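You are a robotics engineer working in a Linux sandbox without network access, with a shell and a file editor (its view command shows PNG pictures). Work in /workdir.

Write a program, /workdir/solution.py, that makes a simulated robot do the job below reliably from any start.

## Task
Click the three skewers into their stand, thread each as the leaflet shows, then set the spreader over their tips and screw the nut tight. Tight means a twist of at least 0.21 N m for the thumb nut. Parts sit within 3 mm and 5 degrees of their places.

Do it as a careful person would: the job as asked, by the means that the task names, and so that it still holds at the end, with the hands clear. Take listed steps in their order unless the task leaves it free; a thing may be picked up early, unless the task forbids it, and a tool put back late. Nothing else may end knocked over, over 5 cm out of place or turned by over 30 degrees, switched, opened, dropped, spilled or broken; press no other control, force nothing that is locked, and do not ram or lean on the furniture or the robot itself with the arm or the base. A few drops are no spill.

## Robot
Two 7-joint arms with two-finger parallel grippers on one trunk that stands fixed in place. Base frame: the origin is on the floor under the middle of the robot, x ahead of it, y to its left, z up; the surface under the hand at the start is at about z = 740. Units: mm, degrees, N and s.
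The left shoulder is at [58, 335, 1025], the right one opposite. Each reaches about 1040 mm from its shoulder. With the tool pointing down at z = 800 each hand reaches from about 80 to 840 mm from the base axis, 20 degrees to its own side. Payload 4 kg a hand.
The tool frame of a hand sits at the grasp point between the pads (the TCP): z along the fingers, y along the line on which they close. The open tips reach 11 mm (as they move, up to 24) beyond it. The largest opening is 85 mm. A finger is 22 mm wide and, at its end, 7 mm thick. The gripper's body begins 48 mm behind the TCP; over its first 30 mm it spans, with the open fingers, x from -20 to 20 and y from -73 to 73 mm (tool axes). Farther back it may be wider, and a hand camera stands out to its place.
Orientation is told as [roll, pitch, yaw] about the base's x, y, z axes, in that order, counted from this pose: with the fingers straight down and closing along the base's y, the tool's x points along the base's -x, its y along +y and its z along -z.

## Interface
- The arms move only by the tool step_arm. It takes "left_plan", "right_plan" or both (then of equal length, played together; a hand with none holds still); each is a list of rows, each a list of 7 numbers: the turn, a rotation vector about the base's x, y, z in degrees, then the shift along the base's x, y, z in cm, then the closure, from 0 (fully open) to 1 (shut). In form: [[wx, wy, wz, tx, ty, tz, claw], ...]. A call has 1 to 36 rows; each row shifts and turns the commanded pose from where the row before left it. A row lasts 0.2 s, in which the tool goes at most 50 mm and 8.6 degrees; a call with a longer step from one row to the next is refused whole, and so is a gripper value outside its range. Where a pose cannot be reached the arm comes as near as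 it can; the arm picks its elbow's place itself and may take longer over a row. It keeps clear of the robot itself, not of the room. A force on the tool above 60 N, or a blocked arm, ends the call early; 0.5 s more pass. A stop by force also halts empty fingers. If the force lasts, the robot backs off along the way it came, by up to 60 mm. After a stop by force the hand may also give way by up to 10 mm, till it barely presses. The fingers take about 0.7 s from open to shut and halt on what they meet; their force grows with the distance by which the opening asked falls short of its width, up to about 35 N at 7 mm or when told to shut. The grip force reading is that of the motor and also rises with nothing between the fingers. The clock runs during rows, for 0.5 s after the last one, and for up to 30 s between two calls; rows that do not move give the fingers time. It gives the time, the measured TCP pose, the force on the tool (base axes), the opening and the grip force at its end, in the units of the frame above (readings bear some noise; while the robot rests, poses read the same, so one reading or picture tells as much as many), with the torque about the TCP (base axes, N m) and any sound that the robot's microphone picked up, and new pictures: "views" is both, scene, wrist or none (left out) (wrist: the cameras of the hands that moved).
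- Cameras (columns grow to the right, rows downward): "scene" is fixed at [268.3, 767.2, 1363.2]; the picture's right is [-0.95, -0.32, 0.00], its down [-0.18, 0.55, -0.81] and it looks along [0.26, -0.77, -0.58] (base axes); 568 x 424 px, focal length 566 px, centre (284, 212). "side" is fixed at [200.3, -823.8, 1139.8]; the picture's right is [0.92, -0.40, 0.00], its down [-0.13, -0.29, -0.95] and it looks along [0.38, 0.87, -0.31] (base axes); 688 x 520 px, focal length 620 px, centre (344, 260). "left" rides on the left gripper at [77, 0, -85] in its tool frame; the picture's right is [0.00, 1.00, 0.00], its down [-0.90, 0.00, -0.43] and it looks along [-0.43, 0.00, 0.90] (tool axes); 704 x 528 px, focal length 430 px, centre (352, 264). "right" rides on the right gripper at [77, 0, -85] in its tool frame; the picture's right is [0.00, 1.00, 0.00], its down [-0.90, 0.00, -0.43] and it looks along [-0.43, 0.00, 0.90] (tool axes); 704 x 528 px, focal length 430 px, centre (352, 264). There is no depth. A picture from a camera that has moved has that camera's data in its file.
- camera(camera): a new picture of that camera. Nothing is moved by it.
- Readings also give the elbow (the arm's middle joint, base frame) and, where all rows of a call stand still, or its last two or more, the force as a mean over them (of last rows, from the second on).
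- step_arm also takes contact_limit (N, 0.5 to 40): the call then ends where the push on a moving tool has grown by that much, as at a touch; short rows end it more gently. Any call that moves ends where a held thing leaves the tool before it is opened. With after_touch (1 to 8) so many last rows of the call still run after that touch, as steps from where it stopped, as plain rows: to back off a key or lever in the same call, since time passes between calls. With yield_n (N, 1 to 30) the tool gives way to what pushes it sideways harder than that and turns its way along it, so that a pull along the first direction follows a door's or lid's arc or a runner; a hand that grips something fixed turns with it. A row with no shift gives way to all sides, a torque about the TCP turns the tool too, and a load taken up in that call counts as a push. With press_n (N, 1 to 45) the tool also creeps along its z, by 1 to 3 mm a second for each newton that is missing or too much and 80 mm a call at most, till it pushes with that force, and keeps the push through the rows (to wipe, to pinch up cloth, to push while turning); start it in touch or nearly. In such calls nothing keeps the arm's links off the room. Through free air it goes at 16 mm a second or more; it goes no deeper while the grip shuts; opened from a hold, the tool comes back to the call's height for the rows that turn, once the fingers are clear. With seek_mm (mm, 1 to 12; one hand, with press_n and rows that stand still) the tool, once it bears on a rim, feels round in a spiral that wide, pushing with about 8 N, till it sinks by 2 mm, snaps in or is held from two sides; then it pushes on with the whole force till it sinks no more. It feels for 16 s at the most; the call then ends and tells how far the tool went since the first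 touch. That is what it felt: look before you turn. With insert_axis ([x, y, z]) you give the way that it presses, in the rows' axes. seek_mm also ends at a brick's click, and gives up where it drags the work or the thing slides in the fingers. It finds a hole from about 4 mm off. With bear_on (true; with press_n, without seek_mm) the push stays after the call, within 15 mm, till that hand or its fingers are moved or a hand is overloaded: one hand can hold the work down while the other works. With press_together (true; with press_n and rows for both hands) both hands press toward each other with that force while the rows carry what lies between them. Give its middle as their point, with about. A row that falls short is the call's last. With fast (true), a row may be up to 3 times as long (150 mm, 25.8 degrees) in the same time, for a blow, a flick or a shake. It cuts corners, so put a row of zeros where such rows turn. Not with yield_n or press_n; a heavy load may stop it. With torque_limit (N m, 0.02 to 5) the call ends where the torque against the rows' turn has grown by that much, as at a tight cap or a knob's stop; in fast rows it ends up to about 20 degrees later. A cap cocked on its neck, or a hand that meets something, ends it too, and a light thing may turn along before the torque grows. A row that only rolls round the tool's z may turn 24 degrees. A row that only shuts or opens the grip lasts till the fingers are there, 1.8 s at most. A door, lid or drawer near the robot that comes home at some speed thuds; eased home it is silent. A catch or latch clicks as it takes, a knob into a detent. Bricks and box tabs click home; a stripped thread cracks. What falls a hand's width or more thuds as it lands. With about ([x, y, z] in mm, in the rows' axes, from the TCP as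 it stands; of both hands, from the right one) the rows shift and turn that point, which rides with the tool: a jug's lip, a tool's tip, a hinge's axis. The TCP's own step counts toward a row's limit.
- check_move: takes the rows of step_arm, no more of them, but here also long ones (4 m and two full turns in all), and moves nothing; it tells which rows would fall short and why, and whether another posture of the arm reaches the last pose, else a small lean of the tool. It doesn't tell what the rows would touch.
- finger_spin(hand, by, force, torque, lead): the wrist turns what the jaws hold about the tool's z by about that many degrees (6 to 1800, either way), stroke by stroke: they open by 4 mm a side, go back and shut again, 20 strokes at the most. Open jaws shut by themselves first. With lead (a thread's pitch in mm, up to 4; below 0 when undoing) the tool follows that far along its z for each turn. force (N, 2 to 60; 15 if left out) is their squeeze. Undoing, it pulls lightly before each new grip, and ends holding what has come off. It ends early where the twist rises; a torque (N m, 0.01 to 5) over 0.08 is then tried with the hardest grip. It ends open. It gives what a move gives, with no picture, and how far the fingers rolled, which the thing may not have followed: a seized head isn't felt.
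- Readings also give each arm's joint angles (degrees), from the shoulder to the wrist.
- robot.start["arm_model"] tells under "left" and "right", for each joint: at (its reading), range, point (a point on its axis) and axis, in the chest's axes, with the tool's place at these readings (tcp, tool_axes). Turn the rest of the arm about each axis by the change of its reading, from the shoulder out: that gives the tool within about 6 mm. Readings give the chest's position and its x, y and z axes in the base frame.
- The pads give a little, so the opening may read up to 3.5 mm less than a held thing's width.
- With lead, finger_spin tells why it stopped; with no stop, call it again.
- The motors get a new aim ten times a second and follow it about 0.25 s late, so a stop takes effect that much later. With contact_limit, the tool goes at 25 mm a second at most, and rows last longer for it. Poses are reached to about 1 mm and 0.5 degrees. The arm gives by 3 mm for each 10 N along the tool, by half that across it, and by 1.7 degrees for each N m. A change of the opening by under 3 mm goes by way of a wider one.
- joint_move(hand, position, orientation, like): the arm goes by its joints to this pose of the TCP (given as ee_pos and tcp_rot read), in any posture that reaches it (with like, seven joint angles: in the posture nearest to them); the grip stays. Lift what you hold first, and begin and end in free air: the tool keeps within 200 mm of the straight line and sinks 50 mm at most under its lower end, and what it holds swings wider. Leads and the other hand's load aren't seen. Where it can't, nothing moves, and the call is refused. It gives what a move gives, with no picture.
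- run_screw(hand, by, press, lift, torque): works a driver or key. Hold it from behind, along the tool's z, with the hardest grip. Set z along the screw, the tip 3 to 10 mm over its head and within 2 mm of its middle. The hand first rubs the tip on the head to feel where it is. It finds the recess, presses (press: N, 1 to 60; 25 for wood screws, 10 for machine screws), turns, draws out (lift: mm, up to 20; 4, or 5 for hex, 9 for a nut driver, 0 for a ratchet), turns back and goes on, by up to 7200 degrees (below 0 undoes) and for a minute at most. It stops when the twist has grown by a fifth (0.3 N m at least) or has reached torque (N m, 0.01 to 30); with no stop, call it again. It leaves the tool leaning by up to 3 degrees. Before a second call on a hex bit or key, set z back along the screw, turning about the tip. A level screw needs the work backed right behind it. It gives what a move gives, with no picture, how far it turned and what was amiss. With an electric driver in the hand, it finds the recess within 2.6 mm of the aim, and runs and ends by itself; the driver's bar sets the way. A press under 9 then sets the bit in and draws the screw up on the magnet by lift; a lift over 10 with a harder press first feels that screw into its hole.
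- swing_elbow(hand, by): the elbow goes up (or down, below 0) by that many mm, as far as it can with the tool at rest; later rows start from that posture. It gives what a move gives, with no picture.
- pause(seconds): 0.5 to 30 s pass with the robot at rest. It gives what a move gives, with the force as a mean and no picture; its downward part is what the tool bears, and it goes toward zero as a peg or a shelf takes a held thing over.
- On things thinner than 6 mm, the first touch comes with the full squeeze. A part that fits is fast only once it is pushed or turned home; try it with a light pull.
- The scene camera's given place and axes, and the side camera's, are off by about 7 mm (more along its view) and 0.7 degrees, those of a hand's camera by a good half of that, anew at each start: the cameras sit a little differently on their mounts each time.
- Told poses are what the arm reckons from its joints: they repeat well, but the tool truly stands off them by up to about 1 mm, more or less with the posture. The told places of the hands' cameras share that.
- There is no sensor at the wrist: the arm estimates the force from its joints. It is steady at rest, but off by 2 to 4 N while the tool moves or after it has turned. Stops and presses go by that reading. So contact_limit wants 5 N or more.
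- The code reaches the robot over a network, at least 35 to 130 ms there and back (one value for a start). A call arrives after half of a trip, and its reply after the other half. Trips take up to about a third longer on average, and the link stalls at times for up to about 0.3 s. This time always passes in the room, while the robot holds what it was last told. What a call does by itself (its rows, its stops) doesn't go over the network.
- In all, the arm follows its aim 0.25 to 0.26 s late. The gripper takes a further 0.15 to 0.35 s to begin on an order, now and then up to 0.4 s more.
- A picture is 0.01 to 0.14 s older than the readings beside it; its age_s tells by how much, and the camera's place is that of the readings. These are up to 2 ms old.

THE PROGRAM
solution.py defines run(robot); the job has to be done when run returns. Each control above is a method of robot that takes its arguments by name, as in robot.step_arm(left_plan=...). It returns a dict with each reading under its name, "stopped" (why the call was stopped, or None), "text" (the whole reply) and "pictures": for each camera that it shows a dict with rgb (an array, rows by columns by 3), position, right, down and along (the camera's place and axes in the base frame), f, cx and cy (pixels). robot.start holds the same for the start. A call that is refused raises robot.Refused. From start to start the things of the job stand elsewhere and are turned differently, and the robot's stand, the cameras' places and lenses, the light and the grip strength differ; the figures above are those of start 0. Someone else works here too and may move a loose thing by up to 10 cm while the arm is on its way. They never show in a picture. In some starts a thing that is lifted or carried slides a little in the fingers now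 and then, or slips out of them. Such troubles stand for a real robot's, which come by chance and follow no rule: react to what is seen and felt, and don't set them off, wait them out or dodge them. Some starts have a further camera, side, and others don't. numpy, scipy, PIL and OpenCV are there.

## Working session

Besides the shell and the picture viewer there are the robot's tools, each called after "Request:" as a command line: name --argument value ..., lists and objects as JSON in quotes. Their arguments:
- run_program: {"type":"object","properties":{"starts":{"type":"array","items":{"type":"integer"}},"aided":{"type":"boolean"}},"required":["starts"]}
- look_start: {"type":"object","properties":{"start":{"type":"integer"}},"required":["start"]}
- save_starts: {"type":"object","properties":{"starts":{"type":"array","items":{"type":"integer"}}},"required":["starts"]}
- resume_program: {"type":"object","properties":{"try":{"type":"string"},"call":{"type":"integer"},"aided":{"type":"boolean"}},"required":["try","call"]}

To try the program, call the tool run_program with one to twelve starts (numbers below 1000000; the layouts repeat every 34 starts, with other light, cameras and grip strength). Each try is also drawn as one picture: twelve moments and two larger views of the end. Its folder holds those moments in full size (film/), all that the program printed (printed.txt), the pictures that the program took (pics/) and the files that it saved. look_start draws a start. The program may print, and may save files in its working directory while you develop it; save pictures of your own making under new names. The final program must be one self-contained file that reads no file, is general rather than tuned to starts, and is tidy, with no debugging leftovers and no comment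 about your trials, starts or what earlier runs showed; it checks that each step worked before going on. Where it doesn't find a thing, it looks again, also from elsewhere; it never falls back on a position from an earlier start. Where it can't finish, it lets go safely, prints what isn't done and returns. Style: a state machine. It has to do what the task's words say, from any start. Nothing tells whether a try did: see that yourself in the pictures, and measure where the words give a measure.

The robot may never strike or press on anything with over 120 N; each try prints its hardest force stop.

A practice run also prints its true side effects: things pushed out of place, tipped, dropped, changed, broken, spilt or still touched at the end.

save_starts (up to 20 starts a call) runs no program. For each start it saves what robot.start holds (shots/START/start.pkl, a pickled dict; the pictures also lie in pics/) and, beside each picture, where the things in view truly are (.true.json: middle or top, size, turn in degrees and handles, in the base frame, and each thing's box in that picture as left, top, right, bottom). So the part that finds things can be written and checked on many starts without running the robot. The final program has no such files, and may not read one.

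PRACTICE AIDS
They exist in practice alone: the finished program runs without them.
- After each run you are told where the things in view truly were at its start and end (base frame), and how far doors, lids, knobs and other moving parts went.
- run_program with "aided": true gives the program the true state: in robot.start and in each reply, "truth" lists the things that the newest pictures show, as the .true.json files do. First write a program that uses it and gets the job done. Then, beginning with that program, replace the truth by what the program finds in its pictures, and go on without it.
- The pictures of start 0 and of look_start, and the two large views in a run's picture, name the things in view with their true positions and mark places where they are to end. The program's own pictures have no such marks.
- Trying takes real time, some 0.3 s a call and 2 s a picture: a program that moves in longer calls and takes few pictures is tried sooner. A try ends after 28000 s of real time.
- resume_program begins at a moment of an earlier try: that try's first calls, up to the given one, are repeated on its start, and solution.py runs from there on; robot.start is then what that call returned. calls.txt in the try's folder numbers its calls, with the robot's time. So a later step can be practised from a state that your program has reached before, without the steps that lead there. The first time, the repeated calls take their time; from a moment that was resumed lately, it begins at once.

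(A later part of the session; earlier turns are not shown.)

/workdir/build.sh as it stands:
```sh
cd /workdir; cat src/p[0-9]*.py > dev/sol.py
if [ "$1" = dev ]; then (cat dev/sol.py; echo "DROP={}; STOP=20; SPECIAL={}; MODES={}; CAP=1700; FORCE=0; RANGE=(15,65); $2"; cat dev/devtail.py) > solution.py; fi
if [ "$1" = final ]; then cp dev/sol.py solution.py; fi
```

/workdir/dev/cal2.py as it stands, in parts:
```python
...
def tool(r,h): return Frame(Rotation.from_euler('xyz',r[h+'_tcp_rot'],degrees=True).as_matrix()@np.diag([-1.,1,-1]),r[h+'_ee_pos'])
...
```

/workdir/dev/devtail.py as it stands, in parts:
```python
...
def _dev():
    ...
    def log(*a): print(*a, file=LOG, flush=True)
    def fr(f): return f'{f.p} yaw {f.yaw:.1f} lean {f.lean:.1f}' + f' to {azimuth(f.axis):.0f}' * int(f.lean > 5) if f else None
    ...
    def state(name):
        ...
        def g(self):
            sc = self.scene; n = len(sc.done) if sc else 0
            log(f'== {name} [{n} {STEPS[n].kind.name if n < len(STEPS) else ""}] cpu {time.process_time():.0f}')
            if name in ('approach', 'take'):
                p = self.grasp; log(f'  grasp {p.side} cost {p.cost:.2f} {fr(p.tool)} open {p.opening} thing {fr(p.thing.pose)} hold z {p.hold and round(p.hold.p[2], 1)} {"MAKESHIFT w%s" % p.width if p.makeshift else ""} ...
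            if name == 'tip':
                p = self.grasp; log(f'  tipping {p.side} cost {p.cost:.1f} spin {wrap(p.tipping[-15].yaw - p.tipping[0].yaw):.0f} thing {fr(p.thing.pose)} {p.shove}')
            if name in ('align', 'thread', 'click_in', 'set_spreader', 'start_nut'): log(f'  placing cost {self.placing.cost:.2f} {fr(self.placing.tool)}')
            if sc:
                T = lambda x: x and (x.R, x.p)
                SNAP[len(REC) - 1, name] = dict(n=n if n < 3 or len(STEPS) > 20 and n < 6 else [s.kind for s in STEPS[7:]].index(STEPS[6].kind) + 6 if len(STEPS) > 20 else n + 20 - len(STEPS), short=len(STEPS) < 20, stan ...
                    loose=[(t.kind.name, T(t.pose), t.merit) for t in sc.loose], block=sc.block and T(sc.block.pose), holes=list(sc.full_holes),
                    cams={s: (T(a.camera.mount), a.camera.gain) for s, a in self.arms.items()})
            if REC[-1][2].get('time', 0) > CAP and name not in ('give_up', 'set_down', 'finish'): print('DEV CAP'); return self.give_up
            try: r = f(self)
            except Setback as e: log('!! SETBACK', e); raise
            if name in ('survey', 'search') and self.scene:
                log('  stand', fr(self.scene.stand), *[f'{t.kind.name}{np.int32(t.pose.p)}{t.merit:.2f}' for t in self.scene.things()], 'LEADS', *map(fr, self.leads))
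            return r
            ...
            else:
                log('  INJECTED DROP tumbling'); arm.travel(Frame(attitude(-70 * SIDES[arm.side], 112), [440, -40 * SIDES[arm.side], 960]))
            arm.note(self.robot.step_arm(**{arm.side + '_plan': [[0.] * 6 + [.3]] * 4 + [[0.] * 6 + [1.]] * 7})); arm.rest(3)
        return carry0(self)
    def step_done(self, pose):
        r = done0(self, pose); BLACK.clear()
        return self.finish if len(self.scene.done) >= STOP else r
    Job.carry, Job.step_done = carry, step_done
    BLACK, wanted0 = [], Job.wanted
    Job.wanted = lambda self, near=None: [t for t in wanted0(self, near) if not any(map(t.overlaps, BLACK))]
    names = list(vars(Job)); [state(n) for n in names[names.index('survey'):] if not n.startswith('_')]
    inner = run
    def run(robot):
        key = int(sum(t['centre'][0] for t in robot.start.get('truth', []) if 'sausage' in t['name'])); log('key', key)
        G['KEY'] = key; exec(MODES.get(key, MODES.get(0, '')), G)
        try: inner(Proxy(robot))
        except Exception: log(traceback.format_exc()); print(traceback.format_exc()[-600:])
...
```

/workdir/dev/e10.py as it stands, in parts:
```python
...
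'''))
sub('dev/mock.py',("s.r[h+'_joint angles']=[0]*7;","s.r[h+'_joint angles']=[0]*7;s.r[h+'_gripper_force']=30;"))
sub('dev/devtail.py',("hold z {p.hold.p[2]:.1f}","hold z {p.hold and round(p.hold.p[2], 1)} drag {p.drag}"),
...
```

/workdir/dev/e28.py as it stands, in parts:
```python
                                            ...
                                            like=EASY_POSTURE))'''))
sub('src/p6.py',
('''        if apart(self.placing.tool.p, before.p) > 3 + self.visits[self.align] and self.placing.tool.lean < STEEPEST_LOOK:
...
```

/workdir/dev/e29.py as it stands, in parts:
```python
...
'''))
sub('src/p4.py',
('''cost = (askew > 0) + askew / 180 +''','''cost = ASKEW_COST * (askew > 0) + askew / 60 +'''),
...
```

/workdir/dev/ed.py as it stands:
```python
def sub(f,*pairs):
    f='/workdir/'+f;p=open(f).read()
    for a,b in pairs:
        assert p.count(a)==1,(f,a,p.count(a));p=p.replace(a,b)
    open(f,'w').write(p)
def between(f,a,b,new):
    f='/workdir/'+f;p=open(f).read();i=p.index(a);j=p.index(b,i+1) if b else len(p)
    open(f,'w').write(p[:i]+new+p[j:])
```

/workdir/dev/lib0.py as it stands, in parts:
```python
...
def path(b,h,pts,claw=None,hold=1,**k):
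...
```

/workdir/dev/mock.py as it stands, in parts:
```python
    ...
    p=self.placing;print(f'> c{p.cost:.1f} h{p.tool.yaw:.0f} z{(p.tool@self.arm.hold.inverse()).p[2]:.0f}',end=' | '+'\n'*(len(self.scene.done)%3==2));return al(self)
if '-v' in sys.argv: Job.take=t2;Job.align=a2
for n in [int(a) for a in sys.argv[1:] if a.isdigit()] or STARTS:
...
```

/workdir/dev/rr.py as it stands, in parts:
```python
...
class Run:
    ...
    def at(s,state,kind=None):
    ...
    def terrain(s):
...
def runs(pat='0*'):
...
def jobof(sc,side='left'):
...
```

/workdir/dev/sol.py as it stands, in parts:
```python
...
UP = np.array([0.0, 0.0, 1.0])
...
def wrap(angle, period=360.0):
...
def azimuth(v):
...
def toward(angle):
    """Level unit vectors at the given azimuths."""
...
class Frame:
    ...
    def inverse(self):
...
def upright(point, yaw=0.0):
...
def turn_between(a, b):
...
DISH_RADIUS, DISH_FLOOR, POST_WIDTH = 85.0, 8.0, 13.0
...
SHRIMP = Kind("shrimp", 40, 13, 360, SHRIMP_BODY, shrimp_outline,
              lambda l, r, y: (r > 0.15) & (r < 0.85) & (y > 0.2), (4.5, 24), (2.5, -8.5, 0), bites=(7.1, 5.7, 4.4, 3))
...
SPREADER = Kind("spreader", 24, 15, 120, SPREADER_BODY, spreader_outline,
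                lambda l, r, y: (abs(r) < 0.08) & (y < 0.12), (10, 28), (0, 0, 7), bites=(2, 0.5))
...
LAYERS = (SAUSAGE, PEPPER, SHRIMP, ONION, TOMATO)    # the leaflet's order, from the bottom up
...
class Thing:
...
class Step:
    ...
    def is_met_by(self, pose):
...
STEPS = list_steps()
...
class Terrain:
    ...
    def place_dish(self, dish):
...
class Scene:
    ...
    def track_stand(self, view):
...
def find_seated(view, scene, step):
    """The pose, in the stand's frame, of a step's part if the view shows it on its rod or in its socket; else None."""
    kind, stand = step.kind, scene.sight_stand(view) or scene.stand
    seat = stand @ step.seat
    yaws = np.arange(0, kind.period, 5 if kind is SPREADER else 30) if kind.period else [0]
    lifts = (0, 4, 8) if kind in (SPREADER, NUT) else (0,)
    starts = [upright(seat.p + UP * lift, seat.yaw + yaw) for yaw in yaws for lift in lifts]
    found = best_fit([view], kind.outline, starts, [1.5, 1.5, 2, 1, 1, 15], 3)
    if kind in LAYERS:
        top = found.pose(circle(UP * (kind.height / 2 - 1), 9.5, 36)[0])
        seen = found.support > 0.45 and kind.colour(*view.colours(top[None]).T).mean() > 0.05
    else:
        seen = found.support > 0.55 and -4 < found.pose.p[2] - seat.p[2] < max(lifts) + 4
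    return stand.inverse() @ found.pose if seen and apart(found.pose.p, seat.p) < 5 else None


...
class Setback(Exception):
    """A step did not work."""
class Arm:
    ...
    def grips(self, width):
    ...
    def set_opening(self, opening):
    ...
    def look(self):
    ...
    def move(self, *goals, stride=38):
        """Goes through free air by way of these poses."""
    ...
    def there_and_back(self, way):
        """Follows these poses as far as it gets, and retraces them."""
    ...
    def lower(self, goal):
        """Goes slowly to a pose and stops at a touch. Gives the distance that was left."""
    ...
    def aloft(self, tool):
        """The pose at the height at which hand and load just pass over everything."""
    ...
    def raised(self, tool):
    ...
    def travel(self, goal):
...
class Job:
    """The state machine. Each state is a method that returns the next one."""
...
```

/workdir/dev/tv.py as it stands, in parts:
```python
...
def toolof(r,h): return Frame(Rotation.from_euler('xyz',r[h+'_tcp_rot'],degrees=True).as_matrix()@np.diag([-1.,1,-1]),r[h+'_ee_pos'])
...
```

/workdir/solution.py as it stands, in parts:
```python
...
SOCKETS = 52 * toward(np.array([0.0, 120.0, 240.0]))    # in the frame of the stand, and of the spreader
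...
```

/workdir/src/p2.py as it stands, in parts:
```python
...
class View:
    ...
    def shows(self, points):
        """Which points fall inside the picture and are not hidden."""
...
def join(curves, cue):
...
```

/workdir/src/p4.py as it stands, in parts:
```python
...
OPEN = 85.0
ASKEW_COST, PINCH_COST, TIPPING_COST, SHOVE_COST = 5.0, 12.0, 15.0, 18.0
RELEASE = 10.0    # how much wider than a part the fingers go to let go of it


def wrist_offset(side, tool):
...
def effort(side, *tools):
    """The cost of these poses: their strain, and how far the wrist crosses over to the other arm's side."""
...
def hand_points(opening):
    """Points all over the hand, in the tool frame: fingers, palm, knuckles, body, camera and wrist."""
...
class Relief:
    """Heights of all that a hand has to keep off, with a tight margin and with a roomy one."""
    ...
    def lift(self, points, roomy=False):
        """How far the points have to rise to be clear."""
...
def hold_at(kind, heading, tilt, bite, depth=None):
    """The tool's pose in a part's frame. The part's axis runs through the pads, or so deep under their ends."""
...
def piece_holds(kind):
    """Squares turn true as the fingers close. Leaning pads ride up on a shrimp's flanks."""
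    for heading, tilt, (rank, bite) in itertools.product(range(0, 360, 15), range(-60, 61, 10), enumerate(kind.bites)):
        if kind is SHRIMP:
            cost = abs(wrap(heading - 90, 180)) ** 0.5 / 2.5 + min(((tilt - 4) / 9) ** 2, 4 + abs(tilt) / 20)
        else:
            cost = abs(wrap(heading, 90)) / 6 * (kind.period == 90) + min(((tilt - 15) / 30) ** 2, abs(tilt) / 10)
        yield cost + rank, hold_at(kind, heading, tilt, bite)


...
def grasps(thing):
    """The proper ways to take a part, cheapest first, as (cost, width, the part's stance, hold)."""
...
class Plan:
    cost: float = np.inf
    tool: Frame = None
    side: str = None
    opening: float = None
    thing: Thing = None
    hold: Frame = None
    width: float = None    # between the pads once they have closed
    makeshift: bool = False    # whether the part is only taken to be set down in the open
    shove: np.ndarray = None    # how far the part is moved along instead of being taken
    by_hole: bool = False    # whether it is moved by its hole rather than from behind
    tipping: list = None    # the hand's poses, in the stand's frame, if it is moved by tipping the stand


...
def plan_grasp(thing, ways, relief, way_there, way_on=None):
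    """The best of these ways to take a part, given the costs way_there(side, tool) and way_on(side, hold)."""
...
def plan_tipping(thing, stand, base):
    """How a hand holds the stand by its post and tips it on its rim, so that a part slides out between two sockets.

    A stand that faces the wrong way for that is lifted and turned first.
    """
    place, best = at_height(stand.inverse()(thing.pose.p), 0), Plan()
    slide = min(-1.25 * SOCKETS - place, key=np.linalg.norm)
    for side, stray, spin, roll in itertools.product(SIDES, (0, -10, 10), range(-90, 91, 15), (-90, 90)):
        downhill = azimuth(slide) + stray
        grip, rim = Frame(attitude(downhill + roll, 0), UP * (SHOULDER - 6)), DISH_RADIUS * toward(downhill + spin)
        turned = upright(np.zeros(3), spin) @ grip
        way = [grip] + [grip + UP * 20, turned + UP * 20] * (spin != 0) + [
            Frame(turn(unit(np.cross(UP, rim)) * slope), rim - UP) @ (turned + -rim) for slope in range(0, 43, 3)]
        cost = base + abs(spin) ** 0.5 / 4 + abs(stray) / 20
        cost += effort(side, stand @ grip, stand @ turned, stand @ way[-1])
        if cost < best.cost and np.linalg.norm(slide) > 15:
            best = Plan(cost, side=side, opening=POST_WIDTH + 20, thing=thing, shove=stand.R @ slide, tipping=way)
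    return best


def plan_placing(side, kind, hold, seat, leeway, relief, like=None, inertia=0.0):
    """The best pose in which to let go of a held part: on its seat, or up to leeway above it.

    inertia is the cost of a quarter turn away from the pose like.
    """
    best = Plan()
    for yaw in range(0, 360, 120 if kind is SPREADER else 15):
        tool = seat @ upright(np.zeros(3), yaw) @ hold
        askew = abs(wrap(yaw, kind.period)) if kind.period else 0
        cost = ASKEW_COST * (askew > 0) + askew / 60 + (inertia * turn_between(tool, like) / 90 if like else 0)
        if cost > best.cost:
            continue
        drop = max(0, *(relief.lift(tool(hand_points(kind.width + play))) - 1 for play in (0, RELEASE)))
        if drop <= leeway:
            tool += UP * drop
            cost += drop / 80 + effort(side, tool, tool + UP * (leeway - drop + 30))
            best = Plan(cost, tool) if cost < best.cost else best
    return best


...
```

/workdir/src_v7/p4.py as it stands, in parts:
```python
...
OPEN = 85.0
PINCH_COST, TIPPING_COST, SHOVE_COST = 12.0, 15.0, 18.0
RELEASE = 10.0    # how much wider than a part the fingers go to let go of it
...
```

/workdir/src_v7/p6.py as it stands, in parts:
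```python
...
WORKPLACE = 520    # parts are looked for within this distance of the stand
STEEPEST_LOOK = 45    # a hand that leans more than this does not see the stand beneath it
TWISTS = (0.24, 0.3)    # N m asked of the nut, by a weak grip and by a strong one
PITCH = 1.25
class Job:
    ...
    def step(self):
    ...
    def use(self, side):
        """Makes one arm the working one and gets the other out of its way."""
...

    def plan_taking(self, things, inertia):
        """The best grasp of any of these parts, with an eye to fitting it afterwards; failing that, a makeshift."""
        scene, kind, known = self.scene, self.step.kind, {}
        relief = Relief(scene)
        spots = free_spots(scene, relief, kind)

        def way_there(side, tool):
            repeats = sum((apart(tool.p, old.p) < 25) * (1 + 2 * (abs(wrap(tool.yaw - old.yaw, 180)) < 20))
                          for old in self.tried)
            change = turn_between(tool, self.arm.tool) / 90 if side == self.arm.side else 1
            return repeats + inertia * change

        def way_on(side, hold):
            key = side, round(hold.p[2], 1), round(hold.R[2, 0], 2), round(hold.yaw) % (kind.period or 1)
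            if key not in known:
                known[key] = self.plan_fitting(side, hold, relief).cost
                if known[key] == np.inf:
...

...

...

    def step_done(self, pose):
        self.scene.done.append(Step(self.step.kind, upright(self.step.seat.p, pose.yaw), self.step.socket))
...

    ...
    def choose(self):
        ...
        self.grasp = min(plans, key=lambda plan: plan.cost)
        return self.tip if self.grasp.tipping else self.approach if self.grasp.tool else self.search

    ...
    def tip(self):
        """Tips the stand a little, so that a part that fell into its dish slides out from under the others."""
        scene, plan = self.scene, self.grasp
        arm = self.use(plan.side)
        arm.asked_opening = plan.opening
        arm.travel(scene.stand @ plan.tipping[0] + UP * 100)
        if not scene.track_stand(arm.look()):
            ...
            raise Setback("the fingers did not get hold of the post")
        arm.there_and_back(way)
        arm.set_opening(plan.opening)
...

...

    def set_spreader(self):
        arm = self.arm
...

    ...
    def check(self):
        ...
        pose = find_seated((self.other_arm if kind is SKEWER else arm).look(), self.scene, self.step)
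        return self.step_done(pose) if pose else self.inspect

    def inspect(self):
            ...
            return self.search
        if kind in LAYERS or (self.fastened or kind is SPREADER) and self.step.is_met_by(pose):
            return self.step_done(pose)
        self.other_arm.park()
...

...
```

```bash
cd /workdir/dev; cat > e30.py <<'EOF'
from ed import *
sub('src/p4.py',
('''    tipping: list = None    # the hand's poses, in the stand's frame, if it is moved by tipping the stand
''','''    way: list = None    # for work on the stand itself: the poses of the closed hand, in the stand's frame
'''),
('''            best = Plan(cost, side=side, opening=POST_WIDTH + 20, thing=thing, shove=stand.R @ slide, tipping=way)
    return best
''','''            best = Plan(cost, None, side, POST_WIDTH + 20, thing, width=POST_WIDTH, shove=stand.R @ slide, way=way)
    return best


def plan_straightening(scene, step, askew, way_there):
    """How a hand grips a threaded part where it sits and turns it toward its seat, by 30 degrees at the most."""
    seat, relief = scene.stand @ step.seat, Relief(scene)
    start, end = (upright(seat.p, seat.yaw + yaw) for yaw in (askew, askew - np.clip(askew, -30, 30)))
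    twist = end @ start.inverse()

    def whole_way(side, tool):
        clear = relief.lift((twist @ tool)(hand_points(step.kind.width + RELEASE))) <= 1
        return way_there(side, tool) + effort(side, twist @ tool) if clear and tool.lean < STEEPEST_LOOK else np.inf

    thing = Thing(step.kind, start)
    grasp = plan_grasp(thing, grasps(thing), relief, whole_way)
    if not grasp.tool:
        return Plan()
    way = [scene.stand.inverse() @ tool for tool in (grasp.tool, twist @ grasp.tool)]
    return Plan(grasp.cost, None, grasp.side, grasp.opening, width=grasp.width, way=way)
'''),
('''RELEASE = 10.0    # how much wider than a part the fingers go to let go of it
''','''RELEASE = 10.0    # how much wider than a part the fingers go to let go of it
STEEPEST_LOOK = 45    # a hand that leans more than this does not see the stand beneath it
'''))
sub('src/p6.py',
('''STEEPEST_LOOK = 45    # a hand that leans more than this does not see the stand beneath it
''',''),
('''    def plan_taking(self, things, inertia):''','''    def detour(self, side, tool):
        """The cost of turning the working hand to a pose, or of changing hands."""
        return turn_between(tool, self.arm.tool) / 90 if side == self.arm.side else 1

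    def plan_taking(self, things, inertia):'''),
('''            change = turn_between(tool, self.arm.tool) / 90 if side == self.arm.side else 1
            return repeats + inertia * change
''','''            return repeats + inertia * self.detour(side, tool)
'''),
('''    def step_done(self, pose):''','''    def grip_on_stand(self, name):
        """Closes the fingers where the planned way on the stand begins, and gives that way in the base frame."""
        scene, plan = self.scene, self.grasp
        arm = self.use(plan.side)
        arm.asked_opening = max(plan.opening, 60)
        arm.travel(arm.raised(scene.stand @ plan.way[0] + UP * 100))
        if not scene.track_stand(arm.look()):
            raise Setback("the stand is not in sight")
        way, arm.asked_opening = [scene.stand @ tool for tool in plan.way], plan.opening
        arm.move(arm.aloft(way[0]))
        if arm.lower(way[0]) > 4:
            raise Setback(f"the fingers met something above the {name}")
        arm.set_opening(0)
        if not arm.grips(plan.width):
            raise Setback(f"the fingers did not get hold of the {name}")
        return way

    def threaded(self, pose):
        """Goes on from a part that is seen on its skewer, unless it has to be turned and can be."""
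        askew = self.step.askew(pose)
        if abs(askew) > 3 and self.visits[self.straighten] < 8:
            self.grasp = plan_straightening(self.scene, self.step, askew, self.detour)
            if self.grasp.way:
                return self.straighten
        return self.step_done(pose)

    def step_done(self, pose):'''),
('''self.tip if self.grasp.tipping else''','''self.tip if self.grasp.way else'''),
('''        return self.step_done(pose) if pose else self.inspect
''','''        return self.inspect if not pose else self.threaded(pose) if kind in LAYERS else self.step_done(pose)
'''),
('''        if kind in LAYERS or (self.fastened or kind is SPREADER) and self.step.is_met_by(pose):
''','''        if kind in LAYERS:
            return self.threaded(pose)
        if (self.fastened or kind is SPREADER) and self.step.is_met_by(pose):
'''),
('''    def set_spreader(self):''','''    def straighten(self):
        """Turns a part on its skewer to face as the leaflet shows."""
        way = self.grip_on_stand(self.step.kind.name)
        self.arm.lower(way[-1])
        self.arm.set_opening(self.arm.opening + RELEASE)
        return self.check

    def set_spreader(self):'''))
between('src/p6.py','''        scene, plan = self.scene, self.grasp
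        arm = self.use(plan.side)
        arm.asked_opening = plan.opening
''','''        arm.there_and_back(way)''','''        way = self.grip_on_stand("post")
        arm, scene, plan = self.arm, self.scene, self.grasp
''')
sub('dev/devtail.py',('p.tipping[-15].yaw - p.tipping[0].yaw','p.way[-15].yaw - p.way[0].yaw'),
("            if name == 'tip':","""            if name == 'straighten':
                p = self.grasp; log(f'  straightening {p.side} cost {p.cost:.1f} by {wrap(p.way[1].yaw - p.way[0].yaw):.1f} tool {fr(p.way[0])} open {p.opening}')
            if name == 'tip':"""))
EOF
python e30.py; cd ..; sh build.sh; cd dev; cat > t98.py <<'EOF'
from rr import *
for r in list(runs('015'))[::4]:
    ter=r.terrain()
    for c,sn in r.at('check'):
        st=STEPS[sn['n']]
        if st.kind not in LAYERS or not st.kind.period: continue
        sc=r.scene(sn,ter);ter.place_dish(sc.stand.p);job=jobof(sc,sn['side']);job.arm.tool=toolof(r.REC[c][2],sn['side']);o=[]
        for a in (5,-40):
            t0=time.time();p=plan_straightening(sc,st,a,job.detour)
            o.append(f'{p.side[0]} c{p.cost:.1f} h{azimuth(p.way[0].R[:,0]):.0f} t{np.degrees(np.arcsin(p.way[0].R[2,0])):.0f} low{p.way[0](hand_points(st.kind.width))[:,2].min()-st.seat.p[2]:.1f} o{p.opening} {time.time()-t0:.1f}s' if p.way else 'NONE')
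        print(r.name,st.kind.name[:3],st.socket,sn['side'][0],' | '.join(o))
EOF
python t98.py
```

```text
306 pep 0 l r c5.5 h110 t40 low-4.3 o47 0.3s | l c4.1 h-130 t30 low-4.6 o58 0.1s
306 pep 1 l l c2.6 h-55 t30 low-4.6 o58 0.0s | l c2.4 h-100 t30 low-4.6 o58 0.1s
306 pep 2 l r c3.0 h65 t30 low-4.6 o58 0.1s | r c3.0 h110 t40 low-4.3 o58 0.1s
306 shr 0 r l c11.6 h-115 t30 low-7.1 o58 0.6s | r c14.9 h95 t40 low-6.8 o47 0.7s
306 shr 1 l l c7.7 h-55 t30 low-7.1 o66 0.1s | l c7.6 h-100 t30 low-7.1 o66 0.1s
306 shr 2 l r c8.1 h65 t30 low-7.1 o66 0.2s | l c8.6 h20 t30 low-7.1 o66 0.2s
306 oni 0 l l c0.1 h5 t10 low-5.7 o56 0.1s | l c0.6 h-40 t0 low-5.6 o56 0.0s
306 oni 1 r l c1.0 h-55 t0 low-5.6 o56 0.1s | l c1.2 h-100 t0 low-5.6 o56 0.1s
306 oni 2 r r c0.1 h65 t10 low-5.7 o56 0.0s | r c0.5 h20 t10 low-5.7 o56 0.0s
316 pep 0 l r c5.5 h110 t40 low-4.3 o47 0.2s | l c4.7 h-130 t40 low-4.3 o58 0.2s
316 pep 1 l l c2.6 h-55 t30 low-4.6 o58 0.1s | l c2.4 h-100 t30 low-4.6 o58 0.1s
316 pep 2 l r c2.0 h65 t30 low-4.6 o58 0.0s | r c2.5 h20 t30 low-4.6 o58 0.1s
316 shr 0 r l c11.6 h-115 t30 low-7.1 o58 0.7s | l c13.3 h-130 t40 low-6.8 o66 0.9s
316 shr 1 r l c8.4 h-55 t30 low-7.1 o66 0.2s | l c8.0 h-100 t30 low-7.1 o66 0.2s
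316 shr 2 r r c7.5 h65 t30 low-7.1 o66 0.1s | r c8.1 h20 t30 low-7.1 o66 0.2s
316 oni 0 l l c0.1 h5 t10 low-5.7 o56 0.0s | l c0.7 h-40 t0 low-5.6 o56 0.0s
316 oni 1 l l c0.2 h-55 t20 low-5.7 o56 0.0s | l c0.7 h-100 t0 low-5.6 o56 0.1s
316 oni 2 r r c0.1 h65 t0 low-5.6 o56 0.0s | r c0.5 h20 t10 low-5.7 o56 0.0s
325 pep 0 r r c5.8 h110 t30 low-4.6 o53 0.3s | l c4.7 h-130 t30 low-4.6 o58 0.2s
325 pep 1 l l c2.5 h-55 t30 low-4.6 o58 0.1s | l c2.2 h-100 t30 low-4.6 o58 0.1s
325 pep 2 r r c0.9 h65 t30 low-4.6 o58 0.0s | r c2.4 h20 t30 low-4.6 o58 0.1s
325 shr 0 r l c12.4 h-115 t30 low-7.1 o58 0.8s | r c13.8 h95 t40 low-6.8 o52 0.9s
325 shr 1 r l c8.4 h-55 t30 low-7.1 o66 0.2s | l c7.9 h-100 t30 low-7.1 o66 0.2s
325 shr 2 r r c7.3 h65 t30 low-7.1 o66 0.1s | r c8.5 h20 t30 low-7.1 o66 0.2s
325 oni 0 r r c0.1 h5 t10 low-5.7 o56 0.0s | r c0.8 h-40 t0 low-5.6 o56 0.1s
325 oni 1 r l c1.0 h-55 t10 low-5.7 o56 0.1s | r c0.8 h80 t0 low-5.6 o56 0.0s
325 oni 2 r r c0.0 h65 t0 low-5.6 o56 0.0s | r c0.5 h20 t0 low-5.6 o56 0.0s
```

```bash
cd /workdir/dev; cat > e31.py <<'EOF'
from ed import *
sub('src/p4.py',('''        yield cost + rank, hold_at(kind, heading, tilt, bite)
''','''        across = toward(heading + 90)
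        sides = np.percentile(kind.shape @ across, (0, 100))
        yield cost + rank, hold_at(kind, heading, tilt, bite) + across * sides.mean()
'''))
sub('dev/mock.py',("if '-v' in sys.argv:","""th=Job.thread
def th2(self):
    h=self.placing.tool@self.arm.hold.inverse();a=self.step.askew(self.scene.stand.inverse()@h)
    if self.step.kind is SHRIMP or abs(a)>1: print(f"{self.step.kind.name[:3]}{self.step.socket}{self.arm.side[0]} c{self.grasp.cost:.1f} h{azimuth(self.arm.hold.R[:,0]):.0f} t{self.arm.hold.lean:.0f} d{h.p[2]-self.seat.p[2]:.0f}"+f' ASKEW{a:.0f}'*int(abs(a)>1),end=' | ')
    return th(self)
Job.thread=th2;Job.finish=lambda s:None
if '-v' in sys.argv:"""))
EOF
python e31.py; cd ..; sh build.sh; cd dev; python -c "from ds import STARTS; print(*STARTS)" > /tmp/s.txt; cat /tmp/s.txt; (timeout 560 python -u mock.py $(cut -d' ' -f1-8 /tmp/s.txt) > /tmp/a.txt 2>&1 &); timeout 560 python -u mock.py $(cut -d' ' -f9-16 /tmp/s.txt) 2>&1 | cut -c1-170; sleep 10; cut -c1-170 /tmp/a.txt
```

```text
1 4 17 18 20 22 23 28 30 31 32 33
shr0l c1.3 h90 t10 d9 | shr1l c0.9 h-90 t0 d10 | shr2r c0.4 h-90 t0 d10 | 30 cpu 41 time 597 calls 327 worst 0.99 [629.65  -0.11 740.  ] 0.08831218091546589
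shr0l c0.9 h90 t10 d9 | shr1r c4.1 h-90 t0 d10 | shr2r c10.3 h165 t10 d51 | 31 cpu 57 time 574 calls 325 worst 1.00 [630.75  50.33 740.  ] 0.08645521769074094
shr0l c0.4 h90 t0 d10 | shr1l c2.9 h90 t0 d10 | shr2r c1.4 h-90 t10 d10 | 32 cpu 42 time 578 calls 326 worst 0.97 [583.34  95.42 740.  ] 0.08948922970219542
shr0l c0.9 h90 t10 d9 | shr1r c1.2 h90 t0 d10 | shr2r c0.3 h-90 t0 d10 | 33 cpu 44 time 602 calls 327 worst 1.00 [579.59   0.09 740.  ] 0.02274657464624852
shr0l c1.4 h90 t10 d9 | shr1r c3.0 h-90 t0 d10 | shr2r c0.8 h-90 t10 d9 | 1 cpu 51 time 597 calls 328 worst 1.00 [630.21  49.33 740.  ] -0.03495899783047207
shr0l c1.5 h90 t10 d9 | shr1l c3.0 h-90 t10 d9 | shr2r c4.3 h135 t0 d10 | 4 cpu 69 time 588 calls 328 worst 1.00 [628.97  99.53 740.  ] -0.028596259504212185
shr0l c0.6 h90 t0 d10 | shr1l c0.8 h-90 t0 d10 | shr2r c0.8 h-90 t10 d9 | 17 cpu 44 time 581 calls 324 worst 1.00 [582.59  53.16 740.  ] -0.9246653005378676
```

```bash
cd /workdir/dev; sleep 100; cut -c1-170 /tmp/a.txt | tail -5; pkill -f "mock.py 1 4 17"; cat > e32.py <<'EOF'
from ed import *
sub('src/p4.py',('cost = ASKEW_COST * (askew > 0) + askew / 60 +','cost = 2.5 * (askew > 0) + askew / 30 +'),
('''ASKEW_COST, PINCH_COST, TIPPING_COST, SHOVE_COST = 5.0, 12.0, 15.0, 18.0''','''PINCH_COST, TIPPING_COST, SHOVE_COST = 12.0, 15.0, 18.0'''))
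EOF
python e32.py; cd ..; sh build.sh; cd dev; python -u mock.py 31 -v | sed -n 4p
```

```text
shr0l c1.5 h90 t10 d9 | shr1l c3.0 h-90 t10 d9 | shr2r c4.3 h135 t0 d10 | 4 cpu 69 time 588 calls 328 worst 1.00 [628.97  99.53 740.  ] -0.028596259504212185
shr0l c0.6 h90 t0 d10 | shr1l c0.8 h-90 t0 d10 | shr2r c0.8 h-90 t10 d9 | 17 cpu 44 time 581 calls 324 worst 1.00 [582.59  53.16 740.  ] -0.9246653005378676
shr0l c0.6 h90 t0 d10 | shr1r c1.3 h90 t10 d9 | shr2r c3.6 h-135 t0 d10 | 18 cpu 43 time 576 calls 324 worst 1.00 [580.15  48.64 740.  ] 0.16828441695406582
shr0r c0.9 h90 t10 d9 | shr1r c1.5 h-90 t0 d10 | shr2r c2.6 h-90 t0 d10 | 20 cpu 32 time 583 calls 325 worst 1.00 [580.73  -0.12 740.  ] 0.051893004200110227
shr0l c0.9 h90 t10 d9 | shr1l c2.7 h-90 t0 d10 | shr2r c0.6 h-90 t10 d10 | 22 cpu 37 time 599 calls 328 worst 0.99 [630.04  50.59 740.  ] 0.11270571008753905
shr[441  86] l c0.9 h115 t10 o26 > c0.4 h-180 z815 | shr0l c0.9 h90 t10 d9 | shr[ 746 -298] r c4.1 h156 t0 o26 > c2.9 h120 z816 | shr1r c4.1 h-90 t0 d10 | shr[511 -83] r c10.3 h176 t10 o18 > c1.3 h135 z856 | 
```

```bash
cd /workdir/dev; cat > e33.py <<'EOF'
from ed import *
sub('dev/devtail.py',("    BLACK, wanted0","""    thread0 = Job.thread
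    def thread(self):
        rng = np.random.default_rng(KEY + len(REC))
        if self.step.kind.period and rng.random() < ASKEW:
            a = rng.choice([-1, 1]) * rng.uniform(6, 12); log('  INJECTED ASKEW', round(a))
            self.placing.tool = upright(self.seat.p, a) @ (self.placing.tool + -self.seat.p); self.arm.move(self.arm.aloft(self.placing.tool))
        return thread0(self)
    Job.thread = thread
    def offsets(f):
        for i in range(3):
            for j, o in zip((9, 12, 15), f(i)):
                s = STEPS[j + i]; s.seat = upright(SOCKETS[i], 120 * i - 90) @ upright([*o, s.seat.p[2]])
            log('OFFSETS', i, *np.ravel(f(i)).round(2))
    G['offsets'] = offsets
    BLACK, wanted0"""))
sub('build.sh',('FORCE=0;','FORCE=0; ASKEW=0;'))
EOF
python e33.py; cd ..; sh build.sh dev "ASKEW=0.22; CAP=1500; MODES={0:'offsets(lambda i: [(0, -((KEY//3+i)%2)), (.5,1.1), np.array((.5,1.1))*((KEY+i)%3-1)])'}"; cd /tmp && python -c "
import sys; sys.path.insert(0,'/workdir')
import solution as s
s.KEY=1295; exec(s.MODES[0], vars(s)); print([x.seat.p.round(1) for x in s.STEPS[9:18:3]])"; cat log.txt
```

```text
[array([51. , -0. , 65.5]), array([53.1, -0.5, 78.5]), array([53.1, -0.5, 97. ])]
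OFFSETS 0 0.0 -1.0 0.5 1.1 0.5 1.1
OFFSETS 1 0.0 0.0 0.5 1.1 -0.5 -1.1
OFFSETS 2 0.0 -1.0 0.5 1.1 0.0 0.0
```

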